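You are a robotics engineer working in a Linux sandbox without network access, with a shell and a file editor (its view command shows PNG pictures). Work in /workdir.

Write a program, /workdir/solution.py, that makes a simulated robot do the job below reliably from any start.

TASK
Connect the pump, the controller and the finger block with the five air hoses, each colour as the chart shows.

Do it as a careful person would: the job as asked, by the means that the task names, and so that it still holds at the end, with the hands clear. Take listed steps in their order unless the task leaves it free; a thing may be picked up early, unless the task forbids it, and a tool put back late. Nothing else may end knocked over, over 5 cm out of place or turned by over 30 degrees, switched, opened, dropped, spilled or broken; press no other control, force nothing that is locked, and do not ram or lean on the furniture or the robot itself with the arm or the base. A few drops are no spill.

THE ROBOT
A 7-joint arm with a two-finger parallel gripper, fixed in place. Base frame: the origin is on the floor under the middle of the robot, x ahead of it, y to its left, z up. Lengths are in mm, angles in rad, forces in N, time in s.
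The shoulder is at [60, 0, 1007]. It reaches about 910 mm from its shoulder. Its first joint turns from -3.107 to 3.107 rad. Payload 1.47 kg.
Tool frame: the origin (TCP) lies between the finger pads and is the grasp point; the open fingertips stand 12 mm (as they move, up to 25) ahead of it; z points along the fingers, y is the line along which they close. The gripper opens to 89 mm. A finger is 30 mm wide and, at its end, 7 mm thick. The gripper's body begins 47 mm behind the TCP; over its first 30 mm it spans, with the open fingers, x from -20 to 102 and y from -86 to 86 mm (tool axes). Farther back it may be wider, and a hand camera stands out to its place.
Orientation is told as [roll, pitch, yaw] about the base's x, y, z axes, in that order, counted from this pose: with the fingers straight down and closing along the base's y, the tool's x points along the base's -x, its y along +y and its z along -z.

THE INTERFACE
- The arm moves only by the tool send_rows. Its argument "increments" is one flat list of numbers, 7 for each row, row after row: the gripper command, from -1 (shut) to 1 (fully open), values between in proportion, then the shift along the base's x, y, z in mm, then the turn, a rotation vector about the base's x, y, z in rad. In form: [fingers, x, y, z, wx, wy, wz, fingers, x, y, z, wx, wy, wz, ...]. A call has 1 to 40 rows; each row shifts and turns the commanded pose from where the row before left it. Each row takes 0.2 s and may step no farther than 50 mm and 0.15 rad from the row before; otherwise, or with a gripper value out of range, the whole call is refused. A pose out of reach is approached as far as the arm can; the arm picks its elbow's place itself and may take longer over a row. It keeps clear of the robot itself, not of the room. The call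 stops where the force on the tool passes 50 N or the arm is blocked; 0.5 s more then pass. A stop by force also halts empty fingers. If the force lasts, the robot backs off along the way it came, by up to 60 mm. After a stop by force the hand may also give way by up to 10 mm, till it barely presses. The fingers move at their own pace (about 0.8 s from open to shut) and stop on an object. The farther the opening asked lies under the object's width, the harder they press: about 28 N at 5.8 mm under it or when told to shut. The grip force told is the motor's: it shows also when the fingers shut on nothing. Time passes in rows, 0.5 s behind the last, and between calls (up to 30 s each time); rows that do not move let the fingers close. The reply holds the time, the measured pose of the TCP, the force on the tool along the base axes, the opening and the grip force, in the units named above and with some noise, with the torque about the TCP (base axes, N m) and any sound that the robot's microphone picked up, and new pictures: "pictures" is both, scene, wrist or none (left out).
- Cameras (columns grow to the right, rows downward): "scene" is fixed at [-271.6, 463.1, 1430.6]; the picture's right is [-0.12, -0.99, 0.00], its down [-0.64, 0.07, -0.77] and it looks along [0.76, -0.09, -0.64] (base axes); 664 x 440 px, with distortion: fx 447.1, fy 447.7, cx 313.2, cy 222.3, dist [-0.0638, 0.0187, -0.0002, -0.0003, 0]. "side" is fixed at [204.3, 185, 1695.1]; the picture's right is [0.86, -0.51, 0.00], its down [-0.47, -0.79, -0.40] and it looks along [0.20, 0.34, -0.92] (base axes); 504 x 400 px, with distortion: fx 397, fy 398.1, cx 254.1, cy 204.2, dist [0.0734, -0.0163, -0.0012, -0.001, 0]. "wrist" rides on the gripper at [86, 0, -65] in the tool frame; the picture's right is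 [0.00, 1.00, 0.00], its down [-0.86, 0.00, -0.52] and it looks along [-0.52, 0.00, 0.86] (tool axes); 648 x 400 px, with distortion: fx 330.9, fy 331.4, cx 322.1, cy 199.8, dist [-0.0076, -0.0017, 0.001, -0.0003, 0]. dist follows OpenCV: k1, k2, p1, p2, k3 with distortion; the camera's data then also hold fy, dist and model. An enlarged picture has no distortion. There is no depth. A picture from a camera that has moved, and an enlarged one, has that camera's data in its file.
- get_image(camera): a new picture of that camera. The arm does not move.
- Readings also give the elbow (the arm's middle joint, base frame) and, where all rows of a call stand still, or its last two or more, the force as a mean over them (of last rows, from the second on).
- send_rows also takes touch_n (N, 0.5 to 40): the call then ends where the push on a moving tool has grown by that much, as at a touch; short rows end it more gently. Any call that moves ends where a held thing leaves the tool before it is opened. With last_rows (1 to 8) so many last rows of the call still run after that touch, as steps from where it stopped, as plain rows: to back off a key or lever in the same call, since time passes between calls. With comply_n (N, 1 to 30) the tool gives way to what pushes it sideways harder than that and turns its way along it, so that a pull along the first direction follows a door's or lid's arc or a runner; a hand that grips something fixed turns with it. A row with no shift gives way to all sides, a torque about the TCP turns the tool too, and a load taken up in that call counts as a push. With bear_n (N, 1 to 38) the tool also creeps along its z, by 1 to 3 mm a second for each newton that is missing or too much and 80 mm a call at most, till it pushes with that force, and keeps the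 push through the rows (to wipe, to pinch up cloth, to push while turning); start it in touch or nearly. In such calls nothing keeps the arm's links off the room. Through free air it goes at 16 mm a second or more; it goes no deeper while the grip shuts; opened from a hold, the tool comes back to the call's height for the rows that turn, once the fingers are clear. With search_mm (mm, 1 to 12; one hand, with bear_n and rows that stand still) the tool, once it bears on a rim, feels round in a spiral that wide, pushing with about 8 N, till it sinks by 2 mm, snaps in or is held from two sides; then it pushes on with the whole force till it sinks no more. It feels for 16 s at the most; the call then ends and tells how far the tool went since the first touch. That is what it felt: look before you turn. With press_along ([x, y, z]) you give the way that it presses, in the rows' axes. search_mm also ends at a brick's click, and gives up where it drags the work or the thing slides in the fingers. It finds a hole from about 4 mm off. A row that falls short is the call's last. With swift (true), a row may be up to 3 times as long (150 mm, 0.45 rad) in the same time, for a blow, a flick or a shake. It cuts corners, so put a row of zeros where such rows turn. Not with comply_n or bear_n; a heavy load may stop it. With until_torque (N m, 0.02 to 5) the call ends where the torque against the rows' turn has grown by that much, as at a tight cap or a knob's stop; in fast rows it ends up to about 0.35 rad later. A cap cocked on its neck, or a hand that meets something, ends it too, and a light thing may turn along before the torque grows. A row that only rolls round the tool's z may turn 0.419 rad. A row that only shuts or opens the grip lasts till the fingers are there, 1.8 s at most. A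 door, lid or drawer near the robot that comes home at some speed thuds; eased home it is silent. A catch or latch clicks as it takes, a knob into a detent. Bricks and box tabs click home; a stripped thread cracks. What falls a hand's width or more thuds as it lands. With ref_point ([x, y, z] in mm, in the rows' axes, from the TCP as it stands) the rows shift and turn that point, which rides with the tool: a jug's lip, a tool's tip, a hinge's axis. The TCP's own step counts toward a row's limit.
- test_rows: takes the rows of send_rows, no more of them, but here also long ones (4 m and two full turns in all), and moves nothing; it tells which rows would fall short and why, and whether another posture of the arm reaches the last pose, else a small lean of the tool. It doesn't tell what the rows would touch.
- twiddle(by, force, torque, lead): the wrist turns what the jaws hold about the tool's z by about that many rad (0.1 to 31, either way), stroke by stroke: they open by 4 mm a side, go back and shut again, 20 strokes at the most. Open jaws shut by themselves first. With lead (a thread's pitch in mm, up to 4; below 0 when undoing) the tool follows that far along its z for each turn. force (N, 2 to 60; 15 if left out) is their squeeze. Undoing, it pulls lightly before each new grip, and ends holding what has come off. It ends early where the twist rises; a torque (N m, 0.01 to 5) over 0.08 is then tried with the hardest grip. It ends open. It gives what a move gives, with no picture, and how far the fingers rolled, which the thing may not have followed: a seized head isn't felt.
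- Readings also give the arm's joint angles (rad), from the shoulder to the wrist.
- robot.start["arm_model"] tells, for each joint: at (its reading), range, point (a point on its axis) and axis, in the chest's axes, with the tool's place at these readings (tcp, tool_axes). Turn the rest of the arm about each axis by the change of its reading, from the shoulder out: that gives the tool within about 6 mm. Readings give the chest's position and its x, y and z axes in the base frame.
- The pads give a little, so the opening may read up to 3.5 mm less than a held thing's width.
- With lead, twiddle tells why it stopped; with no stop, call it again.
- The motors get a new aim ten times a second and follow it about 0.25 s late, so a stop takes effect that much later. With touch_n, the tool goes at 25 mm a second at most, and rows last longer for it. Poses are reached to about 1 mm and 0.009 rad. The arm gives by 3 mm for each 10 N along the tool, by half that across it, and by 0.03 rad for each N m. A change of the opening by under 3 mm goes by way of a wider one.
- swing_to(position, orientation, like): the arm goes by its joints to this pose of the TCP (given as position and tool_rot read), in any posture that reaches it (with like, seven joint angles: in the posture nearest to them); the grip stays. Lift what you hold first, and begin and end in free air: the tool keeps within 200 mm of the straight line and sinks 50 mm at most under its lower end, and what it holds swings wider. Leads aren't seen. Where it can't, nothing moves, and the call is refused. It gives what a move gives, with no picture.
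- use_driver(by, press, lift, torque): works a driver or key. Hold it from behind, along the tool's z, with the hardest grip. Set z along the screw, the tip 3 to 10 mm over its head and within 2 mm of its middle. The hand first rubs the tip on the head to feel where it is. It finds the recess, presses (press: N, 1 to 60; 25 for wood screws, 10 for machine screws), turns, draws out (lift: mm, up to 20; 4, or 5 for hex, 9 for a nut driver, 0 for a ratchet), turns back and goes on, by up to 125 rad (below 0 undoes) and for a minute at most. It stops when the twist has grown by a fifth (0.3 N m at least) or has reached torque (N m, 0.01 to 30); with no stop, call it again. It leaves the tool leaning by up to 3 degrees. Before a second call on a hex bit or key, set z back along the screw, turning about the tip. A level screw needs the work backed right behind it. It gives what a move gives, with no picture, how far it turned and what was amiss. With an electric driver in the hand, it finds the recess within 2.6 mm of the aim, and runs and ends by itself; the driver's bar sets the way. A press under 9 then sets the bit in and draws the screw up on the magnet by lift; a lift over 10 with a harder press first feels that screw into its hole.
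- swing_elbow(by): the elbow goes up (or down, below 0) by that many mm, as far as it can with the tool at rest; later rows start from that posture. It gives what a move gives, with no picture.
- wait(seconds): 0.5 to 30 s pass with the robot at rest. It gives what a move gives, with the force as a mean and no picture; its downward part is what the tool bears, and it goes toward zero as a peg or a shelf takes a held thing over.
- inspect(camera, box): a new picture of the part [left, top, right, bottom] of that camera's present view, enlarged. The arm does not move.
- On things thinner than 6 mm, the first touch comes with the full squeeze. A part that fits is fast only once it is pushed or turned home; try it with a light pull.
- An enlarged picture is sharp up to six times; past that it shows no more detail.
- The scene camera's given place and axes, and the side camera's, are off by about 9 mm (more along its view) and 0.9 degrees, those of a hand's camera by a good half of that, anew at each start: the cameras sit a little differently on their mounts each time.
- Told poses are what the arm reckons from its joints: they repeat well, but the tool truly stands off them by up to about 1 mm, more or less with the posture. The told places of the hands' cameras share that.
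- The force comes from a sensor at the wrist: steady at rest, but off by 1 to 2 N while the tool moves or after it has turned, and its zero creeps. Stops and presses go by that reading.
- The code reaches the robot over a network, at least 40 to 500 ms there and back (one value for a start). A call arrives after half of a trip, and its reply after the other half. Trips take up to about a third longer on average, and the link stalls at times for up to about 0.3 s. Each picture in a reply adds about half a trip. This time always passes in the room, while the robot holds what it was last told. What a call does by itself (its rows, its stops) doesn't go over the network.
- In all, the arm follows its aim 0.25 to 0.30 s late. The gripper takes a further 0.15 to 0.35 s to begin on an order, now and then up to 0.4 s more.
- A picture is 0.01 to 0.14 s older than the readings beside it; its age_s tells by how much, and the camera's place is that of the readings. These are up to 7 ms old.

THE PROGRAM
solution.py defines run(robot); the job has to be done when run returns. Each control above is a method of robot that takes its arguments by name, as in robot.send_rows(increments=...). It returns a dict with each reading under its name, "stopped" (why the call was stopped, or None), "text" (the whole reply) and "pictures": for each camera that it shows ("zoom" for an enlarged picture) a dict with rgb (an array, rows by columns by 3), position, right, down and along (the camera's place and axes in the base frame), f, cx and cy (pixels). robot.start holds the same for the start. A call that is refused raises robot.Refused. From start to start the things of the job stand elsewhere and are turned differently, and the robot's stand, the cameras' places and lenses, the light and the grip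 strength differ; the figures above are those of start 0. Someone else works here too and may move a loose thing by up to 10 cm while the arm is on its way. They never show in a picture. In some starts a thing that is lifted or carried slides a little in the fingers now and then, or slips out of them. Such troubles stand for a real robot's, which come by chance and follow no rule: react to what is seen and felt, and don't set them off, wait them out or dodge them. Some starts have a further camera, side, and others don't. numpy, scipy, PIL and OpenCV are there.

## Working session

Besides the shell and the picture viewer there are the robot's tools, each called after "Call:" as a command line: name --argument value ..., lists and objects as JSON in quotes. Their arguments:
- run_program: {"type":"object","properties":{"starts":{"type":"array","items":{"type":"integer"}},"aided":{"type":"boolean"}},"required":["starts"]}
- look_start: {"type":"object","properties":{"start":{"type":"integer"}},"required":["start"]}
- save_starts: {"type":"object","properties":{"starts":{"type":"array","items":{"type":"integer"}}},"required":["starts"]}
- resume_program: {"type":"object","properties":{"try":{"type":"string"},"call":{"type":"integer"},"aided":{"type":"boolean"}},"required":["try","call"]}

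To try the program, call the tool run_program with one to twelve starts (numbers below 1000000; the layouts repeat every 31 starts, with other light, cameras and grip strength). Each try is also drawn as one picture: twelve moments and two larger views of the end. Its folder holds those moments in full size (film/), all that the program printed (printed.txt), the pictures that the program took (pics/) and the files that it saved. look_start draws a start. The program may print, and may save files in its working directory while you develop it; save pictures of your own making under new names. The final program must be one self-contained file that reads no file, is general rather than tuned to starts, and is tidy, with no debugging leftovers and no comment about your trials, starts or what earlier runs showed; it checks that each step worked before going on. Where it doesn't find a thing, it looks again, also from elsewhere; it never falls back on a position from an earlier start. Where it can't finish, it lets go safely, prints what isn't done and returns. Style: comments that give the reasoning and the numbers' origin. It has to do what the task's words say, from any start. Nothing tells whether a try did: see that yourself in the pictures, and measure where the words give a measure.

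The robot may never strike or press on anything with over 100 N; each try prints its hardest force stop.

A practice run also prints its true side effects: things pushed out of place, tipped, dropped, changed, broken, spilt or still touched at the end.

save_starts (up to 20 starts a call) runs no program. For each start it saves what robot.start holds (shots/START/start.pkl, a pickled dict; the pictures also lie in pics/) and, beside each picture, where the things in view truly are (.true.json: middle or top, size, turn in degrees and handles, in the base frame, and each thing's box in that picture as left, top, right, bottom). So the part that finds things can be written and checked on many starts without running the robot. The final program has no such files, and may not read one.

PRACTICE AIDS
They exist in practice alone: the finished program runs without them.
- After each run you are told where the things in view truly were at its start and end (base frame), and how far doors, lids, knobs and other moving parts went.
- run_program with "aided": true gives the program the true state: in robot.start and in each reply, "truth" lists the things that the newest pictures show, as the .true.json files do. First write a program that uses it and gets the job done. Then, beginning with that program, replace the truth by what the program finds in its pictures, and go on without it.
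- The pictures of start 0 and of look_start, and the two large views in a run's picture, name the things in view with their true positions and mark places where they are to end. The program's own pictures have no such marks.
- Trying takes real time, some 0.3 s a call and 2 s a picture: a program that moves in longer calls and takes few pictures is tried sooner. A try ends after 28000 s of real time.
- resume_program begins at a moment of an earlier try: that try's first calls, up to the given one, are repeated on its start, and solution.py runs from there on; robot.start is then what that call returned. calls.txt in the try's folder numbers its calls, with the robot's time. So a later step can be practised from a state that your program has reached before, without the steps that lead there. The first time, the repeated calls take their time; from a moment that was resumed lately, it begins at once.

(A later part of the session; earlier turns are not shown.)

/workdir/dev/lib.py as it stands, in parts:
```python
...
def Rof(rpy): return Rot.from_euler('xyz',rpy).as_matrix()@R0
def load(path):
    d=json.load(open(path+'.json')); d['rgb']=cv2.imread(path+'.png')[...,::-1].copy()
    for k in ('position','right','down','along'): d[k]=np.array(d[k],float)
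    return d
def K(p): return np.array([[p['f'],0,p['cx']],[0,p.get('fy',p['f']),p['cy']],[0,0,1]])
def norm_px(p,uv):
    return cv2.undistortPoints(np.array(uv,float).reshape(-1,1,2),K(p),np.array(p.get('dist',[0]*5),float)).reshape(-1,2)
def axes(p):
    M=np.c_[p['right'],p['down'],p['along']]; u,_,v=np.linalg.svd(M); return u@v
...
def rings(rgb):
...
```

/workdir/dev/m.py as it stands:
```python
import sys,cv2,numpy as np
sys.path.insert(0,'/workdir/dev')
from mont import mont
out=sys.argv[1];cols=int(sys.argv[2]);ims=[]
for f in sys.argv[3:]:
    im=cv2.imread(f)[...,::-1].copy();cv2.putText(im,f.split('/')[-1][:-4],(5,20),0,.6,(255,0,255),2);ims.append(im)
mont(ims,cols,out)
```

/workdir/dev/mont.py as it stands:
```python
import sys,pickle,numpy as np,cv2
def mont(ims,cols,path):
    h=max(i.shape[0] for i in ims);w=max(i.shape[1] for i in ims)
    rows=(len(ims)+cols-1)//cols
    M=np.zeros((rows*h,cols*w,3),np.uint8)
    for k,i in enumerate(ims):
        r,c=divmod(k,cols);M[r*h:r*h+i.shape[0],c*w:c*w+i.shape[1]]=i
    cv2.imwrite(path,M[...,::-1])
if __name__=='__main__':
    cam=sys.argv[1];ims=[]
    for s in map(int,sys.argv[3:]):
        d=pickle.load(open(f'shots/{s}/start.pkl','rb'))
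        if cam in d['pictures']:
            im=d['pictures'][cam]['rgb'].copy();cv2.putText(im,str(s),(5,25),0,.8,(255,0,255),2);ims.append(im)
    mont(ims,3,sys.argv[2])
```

```bash
cd /workdir; cat > dev/t2.py <<'E'
from lib import *
from scipy.optimize import least_squares
np.set_printoptions(precision=2,suppress=True,linewidth=150)
ids={'001_wrist':range(10),'003_wrist':[3,4,5,6,7,8],'009_wrist':[1,3,4,5,6,7,8],'011_wrist':[0,1,2,3,4,5],'012_wrist':[4,5,7,8,9],'014_wrist':[1,2,3,4,5,6,7,8,9]}
obs=[]
for n,I in ids.items():
    p=load('/workdir/runs/003_start0/pics/'+n); r=rings(p['rgb']); r=r[np.argsort(-r[:,0])]; r=r[r[:,4]<.26]
    for i,q in zip(I,r): obs.append((i,p['position'],axes(p),norm_px(p,q[:2])[0],q))
def res(x,w=1):
    P=x[:30].reshape(10,3); dt=x[30:33]; dR=Rot.from_rotvec(x[33:36]).as_matrix()
    o=[]
    for i,c,A,n,q in obs:
        v=(A@dR).T@(P[i]-c-A@dt); o+=list((v[:2]/v[2]-n)*331)
    return np.r_[o,dt/4*.3*w,x[33:]/.008*.3*w]
x0=np.r_[np.tile([500,530,785.],10),np.zeros(6)]
for w in (1000,1):
    s=least_squares(res,x0,args=(w,)); P=s.x[:30].reshape(10,3); print(P,s.x[30:33],np.degrees(s.x[33:]),np.sqrt((s.fun**2).mean()))
    print(np.linalg.norm(np.diff(P,axis=0),axis=1), np.degrees(np.arctan2(*np.diff(P,axis=0)[:,1::-1].T)))
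for i,c,A,n,q in obs[::5]: print(q[3]*((P[i]-c)@A[:,2])/331)
E
cd dev; python3 t2.py
```

```text
[[323.38 709.05 788.41]
 [351.24 673.19 790.57]
 [417.32 606.12 790.74]
 [448.68 576.75 789.93]
 [483.67 541.39 790.35]
 [513.15 511.87 790.2 ]
 [542.94 481.84 789.79]
 [605.59 418.05 790.3 ]
 [635.04 388.32 790.11]
 [662.67 357.77 791.08]] [-0. -0.  0.] [-0.  0. -0.] 1.2444839246550794
[45.46 94.15 42.97 49.75 41.71 42.3  89.41 41.85 41.21] [-52.15 -45.43 -43.12 -45.3  -45.03 -45.23 -45.52 -45.27 -47.87]
[[319.17 703.86 783.87]
 [350.23 673.05 783.48]
 [417.1  605.91 783.97]
 [447.12 575.96 783.57]
 [482.13 540.64 783.92]
 [511.77 511.24 783.88]
 [542.11 481.35 783.44]
 [604.55 417.56 784.42]
 [634.12 387.95 784.44]
 [663.56 358.32 784.56]] [ 0.03 -5.85  2.69] [ 0.05  0.05 -0.31] 0.4108840532614591
[43.75 94.76 42.4  49.73 41.75 42.59 89.27 41.84 41.77] [-44.77 -45.11 -44.94 -45.25 -44.77 -44.58 -45.61 -45.04 -45.18]
22.487893052578944
18.308690114186675
19.967060481152032
24.686717930342354
19.062584123325486
19.683684408103105
22.164564078199877
18.590049341000036
18.48376655350793
```

```bash
cd /workdir; cat > dev/rb.py <<'E'
import numpy as np, time
from lib import *
Z=np.array([0,0,1.])
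class B:
    def __init__(s,robot):
        s.r=robot; s.last=robot.start; s.p=np.array(s.last['position']); s.R=Rof(s.last['tool_rot']); s.g=1
    def go(s,p=None,rpy=None,g=None,pics='none',step=40,hold=0,show=True,**k):
        p=s.p if p is None else np.array(p,float); R=s.R if rpy is None else Rof(rpy)
        if g is not None: s.g=g
        d=p-s.p; w=Rot.from_matrix(R@s.R.T).as_rotvec()
        n=int(max(np.linalg.norm(d)/step,np.linalg.norm(w)/.12,0))+1
        rows=[s.g,*(d/n),*(w/n)]*n+[s.g,0,0,0,0,0,0]*hold
        t=time.time()
        s.last=r=s.r.send_rows(increments=[float(x) for x in rows],pictures=pics,**k)
        s.p,s.R=p,R
        if r['stopped']: s.p=np.array(r['position']); s.R=Rof(r['tool_rot'])
        if show: print(np.round(p,1),'->',r['position'],r['tool_rot'],'F',r['force'],'T',r['wrist_torque'],'w',r['width'],r['finger_force'],r['stopped'],r['joint angles'],{k:v for k,v in r.items() if k not in KNOWN},'%.1fs'%(time.time()-t))
        return r
    def zoom(s,cam,P,z=4):
        p=s.r.start['pictures'][cam] if cam!='wrist' else None
        if p is None:
            R=Rof(s.last['tool_rot']); c=np.array(s.last['position'])+R@[86,0,-65]; p=dict(s.r.start['pictures']['wrist']); A=R@np.array([[0,1,0],[-.856,0,-.517],[-.517,0,.856]]).T
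        else: c=p['position']; A=axes(p)
        v=A.T@(np.array(P)-c); u=v[:2]/v[2]*p['f']+[p['cx'],p['cy']]
        h,w=p['rgb'].shape[:2]; hw=np.array([w,h])/z/2
        u=np.clip(u,hw,np.array([w,h])-hw)
        return s.r.inspect(camera=cam,box=[int(x) for x in (*(u-hw),*(u+hw))])['pictures']['zoom']
KNOWN=['stopped', 'text', 'time', 'position', 'tool_rot', 'force', 'wrist_torque', 'width', 'finger_force', 'joint angles', 'elbow', "joints allow a turn about the tool's z of", 'chest position', 'chest axes', 'truth', 'pictures']
E
cat > solution.py <<'E'
import sys; sys.path.insert(0,'/workdir/dev')
from rb import *
def run(robot):
    b=B(robot)
    sc=robot.start['pictures']['scene']; print(sc['position'],sc['along'])
    pl=[t for t in robot.start['truth'] if 'plug' in t['name']]
    P=np.array([380,200,sc['position'][2]-30.]); 
    d=P-sc['position']; yaw=np.arctan2(d[1],d[0])-np.pi/2
    b.go(P,[0,0,yaw],g=-.7,hold=3,pics='both')
    b.zoom('scene',P+Z*60,2)
    b.go(g=1,hold=3)
    b.go(P,[0,0,yaw-np.pi/2],g=-.4,hold=3,pics='both')
    b.zoom('scene',P+Z*60,2)
    c=np.array([t['centre'] for t in pl if 'green' in t['name']][0]); yaw=np.radians(44); f=np.array([np.cos(yaw),np.sin(yaw),0]); l=np.array([-f[1],f[0],0])
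    b.go(c+Z*200,[0,0,yaw],g=1)
    b.go(c+Z*60+f*30,[0,.54,yaw],hold=2,pics='wrist')
    b.zoom('wrist',c,3)
    b.go(c+Z*200,[0,0,yaw],g=1)
    b.go(c+Z*130-l*180-f*40,[0,-.7,yaw],pics='wrist')
    b.go(c+Z*130-l*180-f*40,[0,-.7,yaw],pics='wrist',g=-.4,hold=3)
    b.go(c+Z*130-l*80-f*40,[0,-.7,yaw-.4],pics='wrist',g=1)
    b.go(c+Z*230-l*180-f*0,[0,-.1,yaw],pics='wrist')
E
```

```text
(no output)
```

Call:
run_program --starts '[3]' --aided true

```text
start 3: the program ran to its end; ended at 29 s after 13 calls; force stops 1, the hardest at 57 N; side effects: none; picture: runs/004_start3/film.png
truly, at the start (base frame, mm): red air hose middle [228.0, 389.0, 743.0]; red hose plug middle [298.0, 507.0, 746.0], turned -40.0 degrees; red hose plug middle [333.0, 477.0, 746.0], turned -40.0 degrees; yellow air hose middle [136.0, 443.0, 743.0]; yellow hose plug middle [203.0, 563.0, 746.0], turned -39.0 degrees; yellow hose plug middle [239.0, 534.0, 746.0], turned -39.0 degrees; blue air hose middle [398.0, 214.0, 743.0]; blue hose plug middle [496.0, 311.0, 746.0], turned -55.0 degrees; blue hose plug middle [522.0, 273.0, 746.0], turned -55.0 degrees; green air hose middle [298.0, 327.0, 743.0]; green hose plug middle [377.0, 439.0, 746.0], turned -45.0 degrees; green hose plug middle [410.0, 407.0, 746.0], turned -45.0 degrees; white air hose middle [351.0, 270.0, 743.0]; white hose plug middle [434.0, 379.0, 746.0], turned -47.0 degrees; white hose plug middle [465.0, 346.0, 746.0], turned -47.0 degrees
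truly, at the end (base frame, mm): red air hose middle [228.0, 389.0, 743.0]; red hose plug middle [298.0, 507.0, 746.0], turned -40.0 degrees; red hose plug middle [333.0, 477.0, 746.0], turned -40.0 degrees; yellow air hose middle [136.0, 443.0, 743.0]; yellow hose plug middle [203.0, 563.0, 746.0], turned -39.0 degrees; yellow hose plug middle [239.0, 534.0, 746.0], turned -39.0 degrees; blue air hose middle [398.0, 214.0, 743.0]; blue hose plug middle [496.0, 311.0, 746.0], turned -55.0 degrees; blue hose plug middle [522.0, 273.0, 746.0], turned -55.0 degrees; green air hose middle [298.0, 327.0, 743.0]; green hose plug middle [377.0, 439.0, 746.0], turned -45.0 degrees; green hose plug middle [410.0, 407.0, 746.0], turned -45.0 degrees; white air hose middle [351.0, 270.0, 743.0]; white hose plug middle [434.0, 379.0, 746.0], turned -47.0 degrees; white hose plug middle [465.0, 346.0, 746.0], turned -47.0 degrees; hose chart middle [600.0, 606.0, 956.0], turned -49.0 degrees
02, 0.316] F [0.3, 0.0, -0.1] T [0.0, 0.07, 0.0] w 12.9 0.1 None [1.274, -0.368, -0.543, 1.806, -0.187, 1.651, -2.712] {'mean force': [0.08, 0.11, 0.26]} 3.4s
[ 380.   200.  1153.1] -> [379.7, 200.0, 1153.4] [0.002, -0.002, 0.316] F [0.1, -0.1, -0.1] T [0.02, 0.03, -0.01] w 88.8 0.1 None [1.274, -0.368, -0.543, 1.808, -0.187, 1.649, -2.712] {'mean force': [0.16, -0.1, -0.16]} 2.2s
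[ 380.   200.  1153.1] -> [380.0, 200.1, 1153.3] [0.002, -0.002, -1.255] F [0.0, 0.0, 0.4] T [0.02, -0.06, 0.04] w 26.3 0.0 None [1.007, -0.325, -0.349, 1.81, -0.112, 1.635, -1.218] {'mean force': [-0.08, -0.05, 0.4]} 5.3s
[377. 439. 946.] -> [376.8, 439.8, 946.5] [0.0, 0.002, 0.77] F [0.2, -0.1, 0.2] T [0.02, 0.05, -0.02] w 88.8 0.1 None [1.22, 0.269, -0.305, 1.775, 0.089, 1.114, -3.026] {} 3.7s
[398.6 459.8 806. ] -> [395.2, 458.2, 822.0] [0.018, 0.51, 0.785] F [-2.8, -1.3, 3.1] T [-0.03, -0.07, -0.2] w 88.8 0.0 stopped in row 7: the force on the tool passed its limit at 57 N (the readings are from after the stop); the commanded pose is now the measured one [0.962, 0.986, -0.11, 0.958, 0.154, 1.71, -3.065] {'mean force': [-21.18, -25.58, 33.66], 'stops so far': '1, the hardest at 57 N', 'stopped in row 7': 'the force on the tool passed its limit at 57 N (the readings are from after the stop); the commanded pose is now the measured one'} 3.3s
[377. 439. 946.] -> [375.9, 438.4, 946.2] [-0.004, 0.0, 0.768] F [-0.3, -0.3, 0.0] T [0.04, 0.0, -0.02] w 88.8 0.0 None [1.063, 0.253, -0.129, 1.785, 0.033, 1.107, -2.986] {'stops so far': '1, the hardest at 57 N'} 1.8s
[473.3 281.7 876. ] -> [472.0, 281.6, 875.9] [-0.002, -0.691, 0.771] F [0.4, 0.0, -0.5] T [0.04, 0.03, 0.05] w 88.8 0.1 None [-0.983, 0.623, 1.408, 2.424, -1.785, 0.26, -2.021] {'stops so far': '1, the hardest at 57 N'} 4.3s
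[473.3 281.7 876. ] -> [472.5, 281.5, 876.0] [-0.007, -0.693, 0.768] F [0.3, -0.1, 0.0] T [0.02, 0.05, 0.06] w 26.6 0.0 None [-0.983, 0.621, 1.41, 2.424, -1.794, 0.265, -2.007] {'mean force': [0.28, 0.03, -0.02], 'stops so far': '1, the hardest at 57 N'} 3.5s
[403.8 353.7 876. ] -> [402.6, 353.1, 876.0] [-0.002, -0.693, 0.363] F [-0.2, 0.1, 0.0] T [0.02, -0.01, 0.03] w 88.8 0.1 None [-0.695, 0.476, 1.587, 2.457, -1.696, 0.703, -1.337] {'stops so far': '1, the hardest at 57 N'} 2.9s
[502.  309.5 976. ] -> [501.1, 308.7, 976.0] [-0.002, -0.094, 0.766] F [0.6, -0.1, 0.2] T [0.0, 0.11, -0.01] w 88.8 0.0 None [-0.583, 0.794, 1.581, 1.794, -0.845, 1.337, -2.745] {'stops so far': '1, the hardest at 57 N'} 3.1s
```

```bash
cd /workdir/runs/004_start3/pics; ls *.png; head -c 300 ../printed.txt; python3 /workdir/dev/m.py /workdir/dev/v/a.png 3 $(ls *.png | grep -v 000_) ../film/0[5-7]*
```

```text
000_scene.png
000_side.png
000_wrist.png
001_scene.png
001_wrist.png
002_zoom.png
004_scene.png
004_wrist.png
005_zoom.png
007_wrist.png
009_zoom.png
011_wrist.png
013_wrist.png
014_wrist.png
015_wrist.png
[ 572.9 -390.9 1183.1] [-0.2989  0.8967 -0.3265]
[ 380.   200.  1153.1] -> [379.7, 200.1, 1153.4] [0.002, -0.002, 0.316] F [0.3, 0.0, -0.1] T [0.0, 0.07, 0.0] w 12.9 0.1 None [1.274, -0.368, -0.543, 1.806, -0.187, 1.651, -2.712] {'mean force': [0.08, 0.11, 0.26]} 3.4s
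[ 380.   200.  1153.1] -> [379.
```

View /workdir/dev/v/a.png

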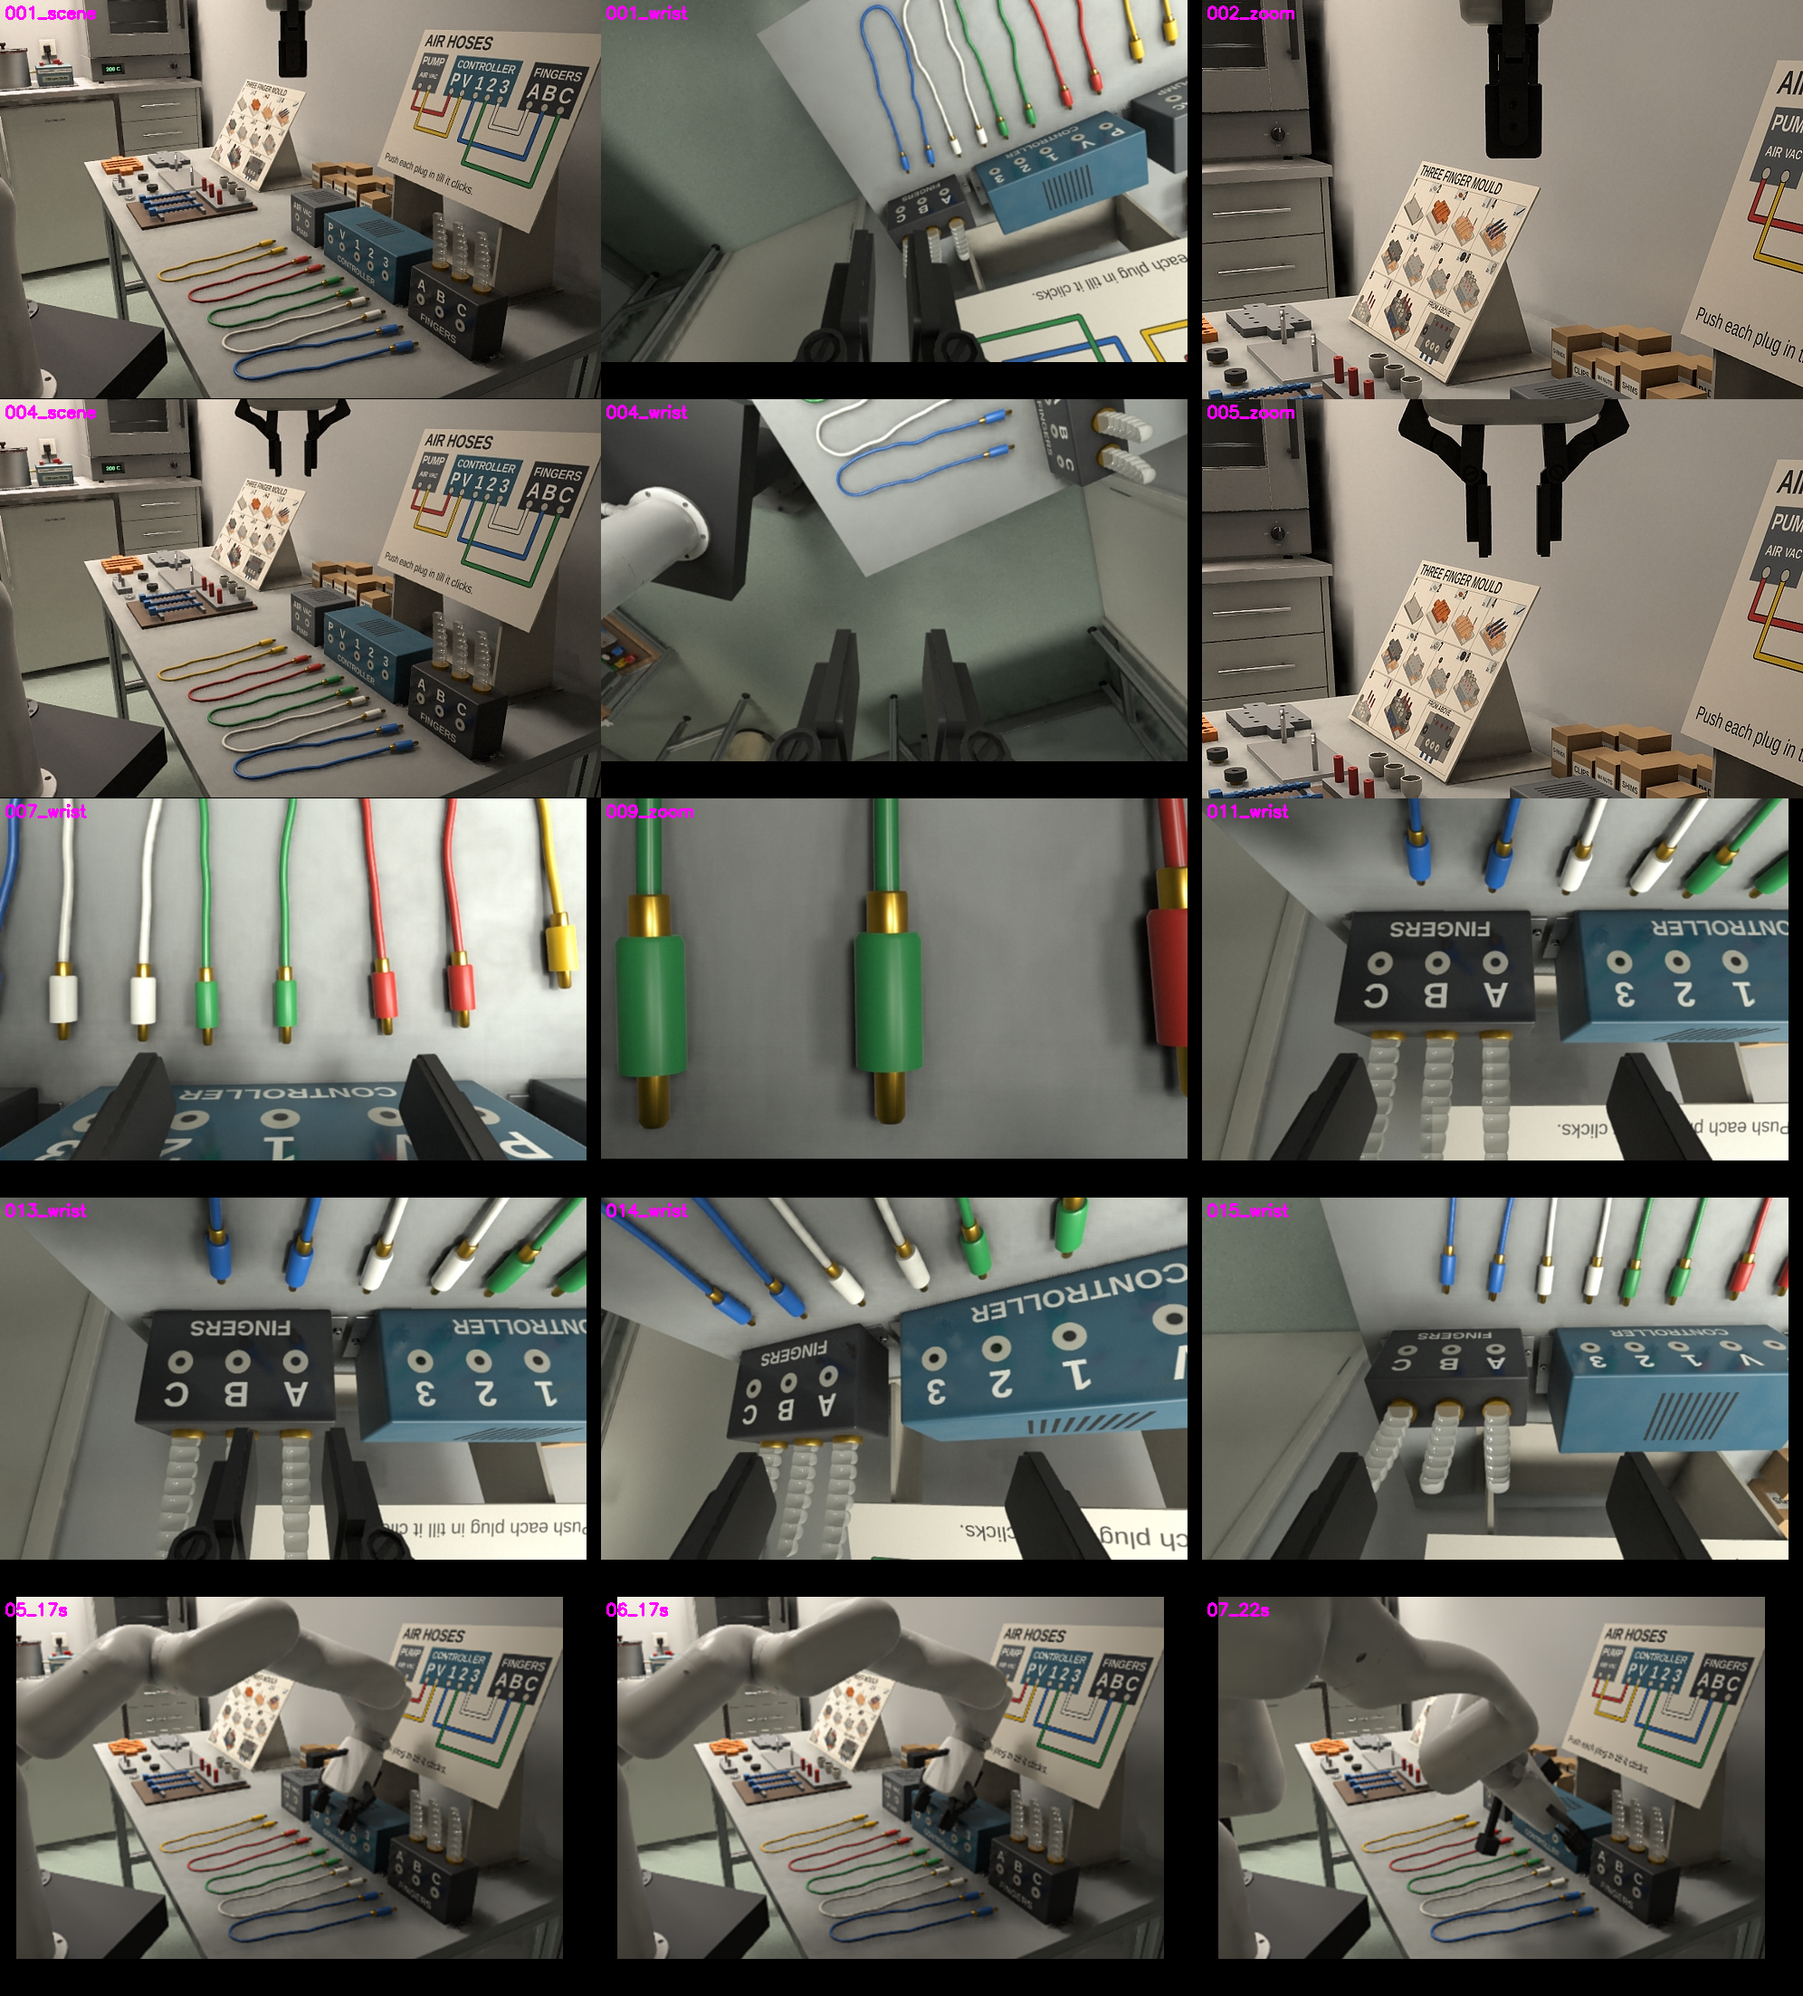

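```bash
cd /workdir; cat >> dev/lib.py <<'E'
def proj(p,P):
    v=(np.array(P,float).reshape(-1,3)-p['position'])@axes(p)
    return cv2.projectPoints(v,np.zeros(3),np.zeros(3),K(p),np.array(p.get('dist',[0]*5),float))[0].reshape(-1,2)
def rect(p,O,ex,ey,xr,yr,s,grid=10,gain=1):
    xs=np.arange(xr[0],xr[1],1/s);ys=np.arange(yr[0],yr[1],1/s);X,Y=np.meshgrid(xs,ys)
    uv=proj(p,O+X.reshape(-1,1)*ex+Y.reshape(-1,1)*ey).reshape(*X.shape,2).astype(np.float32)
    im=cv2.remap(p['rgb'],uv[...,0],uv[...,1],cv2.INTER_CUBIC)
    im=(255*(im/255.)**(1/gain)).astype(np.uint8)
    if grid:
        for x in range(int(np.ceil(xr[0]/grid))*grid,xr[1],grid):
            for y in range(int(np.ceil(yr[0]/grid))*grid,yr[1],grid): cv2.circle(im,(int((x-xr[0])*s),int((y-yr[0])*s)),3 if x%50==0 and y%50==0 else 1,(255,0,0) if x==0 or y==0 else (0,255,255),-1)
    return im
E
cat > dev/t3.py <<'E'
from lib import *
from mont import mont
d=pickle.load(open('../shots/3/start.pkl','rb')); R=Rof(d['tool_rot'])
ims=[rect(d['pictures']['scene'],np.array(d['position']),-R[:,0],R[:,2],(-130,100),(-170,50),3,gain=2)]
p=load('../runs/004_start3/pics/002_zoom'); R=Rof([0,0,.316])
ims.append(rect(p,np.array([379.7,200.1,1153.4]),-R[:,0],R[:,2],(-50,50),(-70,40),6,gain=2.5))
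p=load('../runs/004_start3/pics/005_zoom'); R=Rof([0,0,-1.255])
ims.append(rect(p,np.array([379.7,200.1,1153.4]),-R[:,1],R[:,2],(-60,60),(-70,40),6,gain=2.5))
p=load('../runs/004_start3/pics/009_zoom'); f=np.array([1,1,0])/2**.5; l=np.array([-1,1,0])/2**.5
ims.append(rect(p,np.array([377,439,746.5]),l,f,(-30,30),(-35,35),10,grid=5))
p=load('../runs/004_start3/pics/011_wrist')
print(p['position'])
mont(ims,2,'v/a.png')
E
cd dev; python3 t3.py
```

```text
[394.5 206.  870.5]
```

View /workdir/dev/v/a.png

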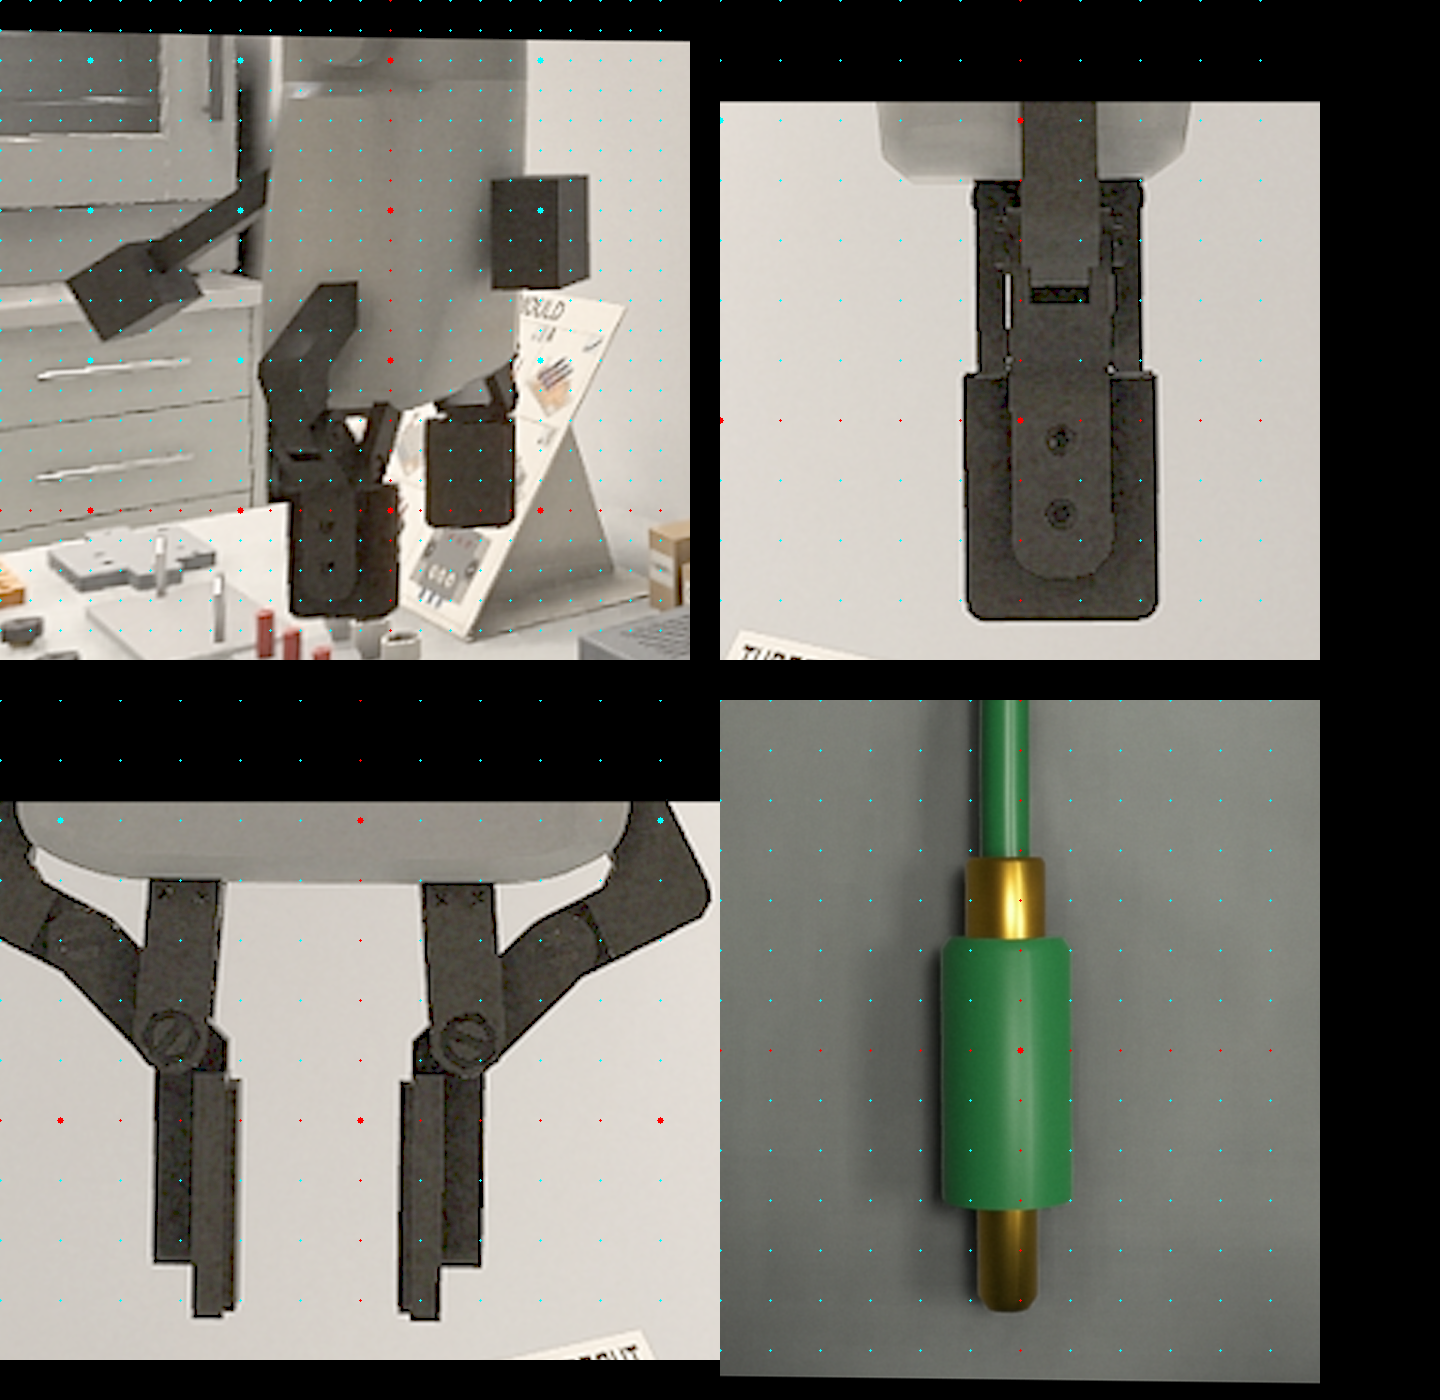

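```bash
cd /workdir; cat > dev/t4.py <<'E'
from lib import *
from mont import mont
from scipy.optimize import least_squares
np.set_printoptions(precision=2,suppress=True,linewidth=150)
ids={'011_wrist':[4,5,6,7,8,9],'013_wrist':[4,5,6,7,8,9],'014_wrist':[3,4,5,6,7,8,9],'015_wrist':[2,3,4,5,6,7,8,9],'007_wrist':[4]}
obs=[];pics={}
for n,I in ids.items():
    p=load('/workdir/runs/004_start3/pics/'+n); r=rings(p['rgb']); r=r[np.argsort(-r[:,0])]; r=r[r[:,4]<.26]; pics[n]=p
    print(n,r[:,:2].round().tolist())
    if n=='007_wrist': r=r[np.abs(r[:,0]-310)<20]
    for i,q in zip(I[::-1],r[::-1]): obs.append((i,p['position'],axes(p),norm_px(p,q[:2])[0],q))
def res(x,w=1):
    P=x[:30].reshape(10,3); dt=x[30:33]; dR=Rot.from_rotvec(x[33:36]).as_matrix()
    o=[]
    for i,c,A,n,q in obs:
        v=(A@dR).T@(P[i]-c-A@dt); o+=list((v[:2]/v[2]-n)*331)
    return np.r_[o,dt/4*.3*w,x[33:]/.008*.3*w,(P[:,2]-785)*.3]
x0=np.r_[np.tile([500,530,785.],10),np.zeros(6)]
s=least_squares(res,x0); P=s.x[:30].reshape(10,3); print(P,s.x[30:33],np.degrees(s.x[33:]),np.sqrt((s.fun**2).mean()))
print(np.linalg.norm(np.diff(P,axis=0),axis=1), np.degrees(np.arctan2(*np.diff(P,axis=0)[:,1::-1].T)))
for p in pics.values():
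    A=axes(p); p['position']=p['position']+A@s.x[30:33]; A=A@Rot.from_rotvec(s.x[33:]).as_matrix(); p['right'],p['down'],p['along']=A.T
u=P[9]-P[7];u/=np.linalg.norm(u);f=np.cross([0,0,1],u);Z=np.array([0,0,1.])
ims=[rect(pics['011_wrist'],P[8],u,-Z,(-80,80),(-150,50),3)]
ims+=[rect(pics['015_wrist'],P[8]+Z*40,u,-f,(-80,80),(-150,50),3)]
ims+=[rect(pics['015_wrist'],P[8]+f*30,u,-Z,(-80,80),(-150,50),3)]
ims+=[rect(pics['011_wrist'],P[4],u,-Z,(-130,130),(-150,50),3)]
p=load('/workdir/runs/004_start3/pics/001_scene')
ims+=[rect(p,P[9],f,-Z,(-80,80),(-150,50),3,gain=2)]
mont(ims,3,'v/a.png')
E
cd dev; python3 t4.py
cat > kin.py <<'E'
from lib import *
from scipy.optimize import least_squares
class Arm:
    def __init__(s,st):
        m=st['arm_model']; s.at=np.array(m['at']); s.rng=np.array(m['range']); s.pt=np.array(m['point'])+st['chest position']; s.ax=np.array(m['axis']); s.ax/=np.linalg.norm(s.ax,axis=1)[:,None]
        s.tcp=np.array(m['tcp'])+st['chest position']; s.R=Rof(st['tool_rot'])
    def fk(s,q):
        R=np.eye(3);t=np.zeros(3);pts=[]
        for i in range(7):
            pts.append(R@s.pt[i]+t)
            r=Rot.from_rotvec(s.ax[i]*(q[i]-s.at[i])).as_matrix()
            t=t+R@(s.pt[i]-r@s.pt[i]);R=R@r
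        return R@s.tcp+t,R@s.R,np.array(pts)
    def ik(s,p,R,q0,j3):
        def f(q):
            a,b,_=s.fk(q); return np.r_[(a-p)/100,Rot.from_matrix(b@R.T).as_rotvec(),q[2]-j3]
        r=least_squares(f,q0); return r.x,r.cost
if __name__=='__main__':
    np.set_printoptions(precision=2,suppress=True,linewidth=150)
    a=Arm(pickle.load(open('../shots/0/start.pkl','rb')))
    for r in (400,550,700):
      for tilt in (0,-.25):
        q=np.array([0,.6,0,1.6,0,.9,-np.pi]);print(r,tilt)
        for j3 in np.arange(0,1.7,.3):
            q,c=a.ik(np.array([60+r,0,770]),Rof([0,tilt,0]),q,j3); print(q,round(c,6),'gain deg',round(np.degrees(q[6]+np.pi)),a.fk(q)[2][3])
E
python3 kin.py
```

```text
011_wrist [[589.0, 180.0], [525.0, 180.0], [461.0, 180.0], [324.0, 181.0], [260.0, 181.0], [197.0, 182.0]]
013_wrist [[593.0, 180.0], [529.0, 180.0], [464.0, 180.0], [326.0, 181.0], [271.0, 143.0], [262.0, 181.0], [199.0, 181.0]]
014_wrist [[517.0, 153.0], [437.0, 166.0], [368.0, 178.0], [251.0, 197.0], [207.0, 204.0], [168.0, 211.0]]
015_wrist [[632.0, 162.0], [584.0, 163.0], [526.0, 164.0], [477.0, 164.0], [428.0, 165.0], [324.0, 167.0], [275.0, 168.0], [227.0, 168.0]]
007_wrist [[309.0, 353.0], [302.0, 326.0]]
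[[ -25290.64 1007812.95     785.  ]
 [-196572.18 -254345.66     785.  ]
 [    344.1      620.04     785.  ]
 [    373.55     583.7      785.  ]
 [    406.29     514.33     820.73]
 [    441.37     488.41     812.67]
 [    496.59     451.79     797.47]
 [    539.37     366.99     793.15]
 [    551.32     334.88     809.24]
 [    584.24     297.08     805.53]] [ 56.44  42.19 -39.13] [ 3.15 -5.66  4.74] 16.332886265835448
[1273727.5   322154.51      46.78      84.62      44.36      67.98      95.07      37.86      50.26] [-97.73  52.32 -50.97 -64.74 -36.46 -33.56 -63.23 -69.57 -48.95]
400 0
[ 0.    0.17  0.    2.51  0.    0.47 -3.14] 0.0 gain deg 0 [ 160.22   -0.32 1287.53]
[-0.31  0.17  0.3   2.51 -0.11  0.47 -3.06] 0.0 gain deg 5 [ 160.16  -16.51 1287.08]
[-0.63  0.2   0.6   2.5  -0.25  0.48 -2.96] 0.0 gain deg 10 [ 159.92  -36.43 1285.29]
[-0.95  0.28  0.9   2.49 -0.45  0.52 -2.81] 0.0 gain deg 19 [ 159.12  -68.14 1279.59]
[-1.26  0.51  1.2   2.45 -0.83  0.67 -2.54] 0.0 gain deg 34 [ 155.36 -138.75 1252.88]
[-1.46  1.23  1.5   2.39 -1.38  1.28 -2.25] 0.0 gain deg 51 [ 144.   -269.77 1101.79]
400 -0.25
[ 0.    0.12  0.    2.71  0.01  0.06 -3.15] 0.0 gain deg -1 [ 145.98   -0.16 1292.22]
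[-0.36  0.12  0.3   2.71 -0.28  0.07 -2.93] 0.0 gain deg 12 [ 146.13  -16.17 1291.73]
[-0.72  0.16  0.6   2.68 -0.59  0.1  -2.7 ] 0.0 gain deg 26 [ 146.3   -36.53 1289.8 ]
[-1.07  0.24  0.9   2.64 -0.92  0.17 -2.45] 0.0 gain deg 40 [ 144.81  -68.73 1284.23]
[-1.38  0.45  1.2   2.59 -1.27  0.37 -2.21] 0.0 gain deg 53 [ 135.53 -133.91 1262.28]
[-1.62  1.3   1.5   2.57 -1.7   1.16 -2.14] 0.0 gain deg 58 [  99.5  -285.93 1081.18]
550 0
[ 0.    0.54  0.    1.91  0.    0.69 -3.14] 0.0 gain deg 0 [ 255.87   -0.33 1231.4 ]
[-0.28  0.56  0.3   1.9  -0.24  0.71 -2.98] 0.0 gain deg 9 [ 255.65  -40.2  1228.  ]
[-0.55  0.64  0.6   1.89 -0.51  0.77 -2.81] 0.0 gain deg 19 [ 254.92  -84.23 1215.98]
[-0.79  0.8   0.9   1.86 -0.8   0.89 -2.63] 0.0 gain deg 29 [ 253.4  -135.58 1188.64]
[-0.96  1.06  1.2   1.83 -1.12  1.13 -2.48] 0.0 gain deg 38 [ 251.21 -190.48 1133.25]
[-1.05  1.44  1.5   1.8  -1.46  1.47 -2.4 ] 0.0 gain deg 43 [ 250.32 -226.58 1041.75]
550 -0.25
[ 0.    0.46  0.    2.16  0.    0.28 -3.15] 0.0 gain deg 0 [ 235.96   -0.26 1247.33]
[-0.33  0.48  0.3   2.14 -0.4   0.31 -2.85] 0.0 gain deg 17 [ 235.48  -43.22 1243.82]
[-0.63  0.56  0.6   2.11 -0.76  0.4  -2.6 ] 0.0 gain deg 31 [ 233.51  -89.61 1232.01]
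[-0.89  0.72  0.9   2.07 -1.08  0.56 -2.41] 0.0 gain deg 42 [ 228.95 -144.15 1205.65]
[-1.1   1.01  1.2   2.04 -1.39  0.85 -2.29] 0.0 gain deg 49 [ 220.92 -208.24 1146.79]
[-1.21  1.49  1.5   2.04 -1.72  1.3  -2.28] 0.0 gain deg 49 [ 212.   -255.44 1027.71]
700 0
[ 0.    1.07  0.    0.96  0.    1.11 -3.14] 0.0 gain deg 0 [ 342.73   -0.34 1100.44]
[-0.15  1.1   0.3   0.95 -0.29  1.13 -3.02] 0.0 gain deg 7 [ 342.75  -27.55 1096.27]
[-0.28  1.16  0.6   0.93 -0.59  1.19 -2.92] 0.0 gain deg 13 [ 342.85  -52.13 1084.23]
[-0.39  1.26  0.9   0.91 -0.89  1.29 -2.83] 0.0 gain deg 18 [ 343.04  -71.64 1065.71]
[-0.45  1.38  1.2   0.89 -1.19  1.41 -2.77] 0.0 gain deg 21 [ 343.32  -84.43 1042.88]
[-0.48  1.52  1.5   0.88 -1.49  1.55 -2.75] 0.0 gain deg 23 [ 343.67  -89.91 1018.  ]
700 -0.25
[ 0.    0.86  0.    1.43  0.    0.6  -3.14] 0.0 gain deg 0 [ 316.65   -0.31 1158.05]
[-0.23  0.89  0.3   1.42 -0.37  0.63 -2.93] 0.0 gain deg 12 [ 316.27  -43.64 1152.37]
[-0.43  0.98  0.6   1.39 -0.72  0.73 -2.75] 0.0 gain deg 22 [ 315.08  -84.93 1135.25]
[-0.59  1.12  0.9   1.36 -1.05  0.88 -2.63] 0.0 gain deg 30 [ 313.16 -121.81 1106.03]
[-0.71  1.31  1.2   1.34 -1.36  1.07 -2.56] 0.0 gain deg 34 [ 310.81 -150.22 1064.11]
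[-0.76  1.54  1.5   1.34 -1.67  1.3  -2.54] 0.0 gain deg 34 [ 308.65 -163.93 1011.41]
```

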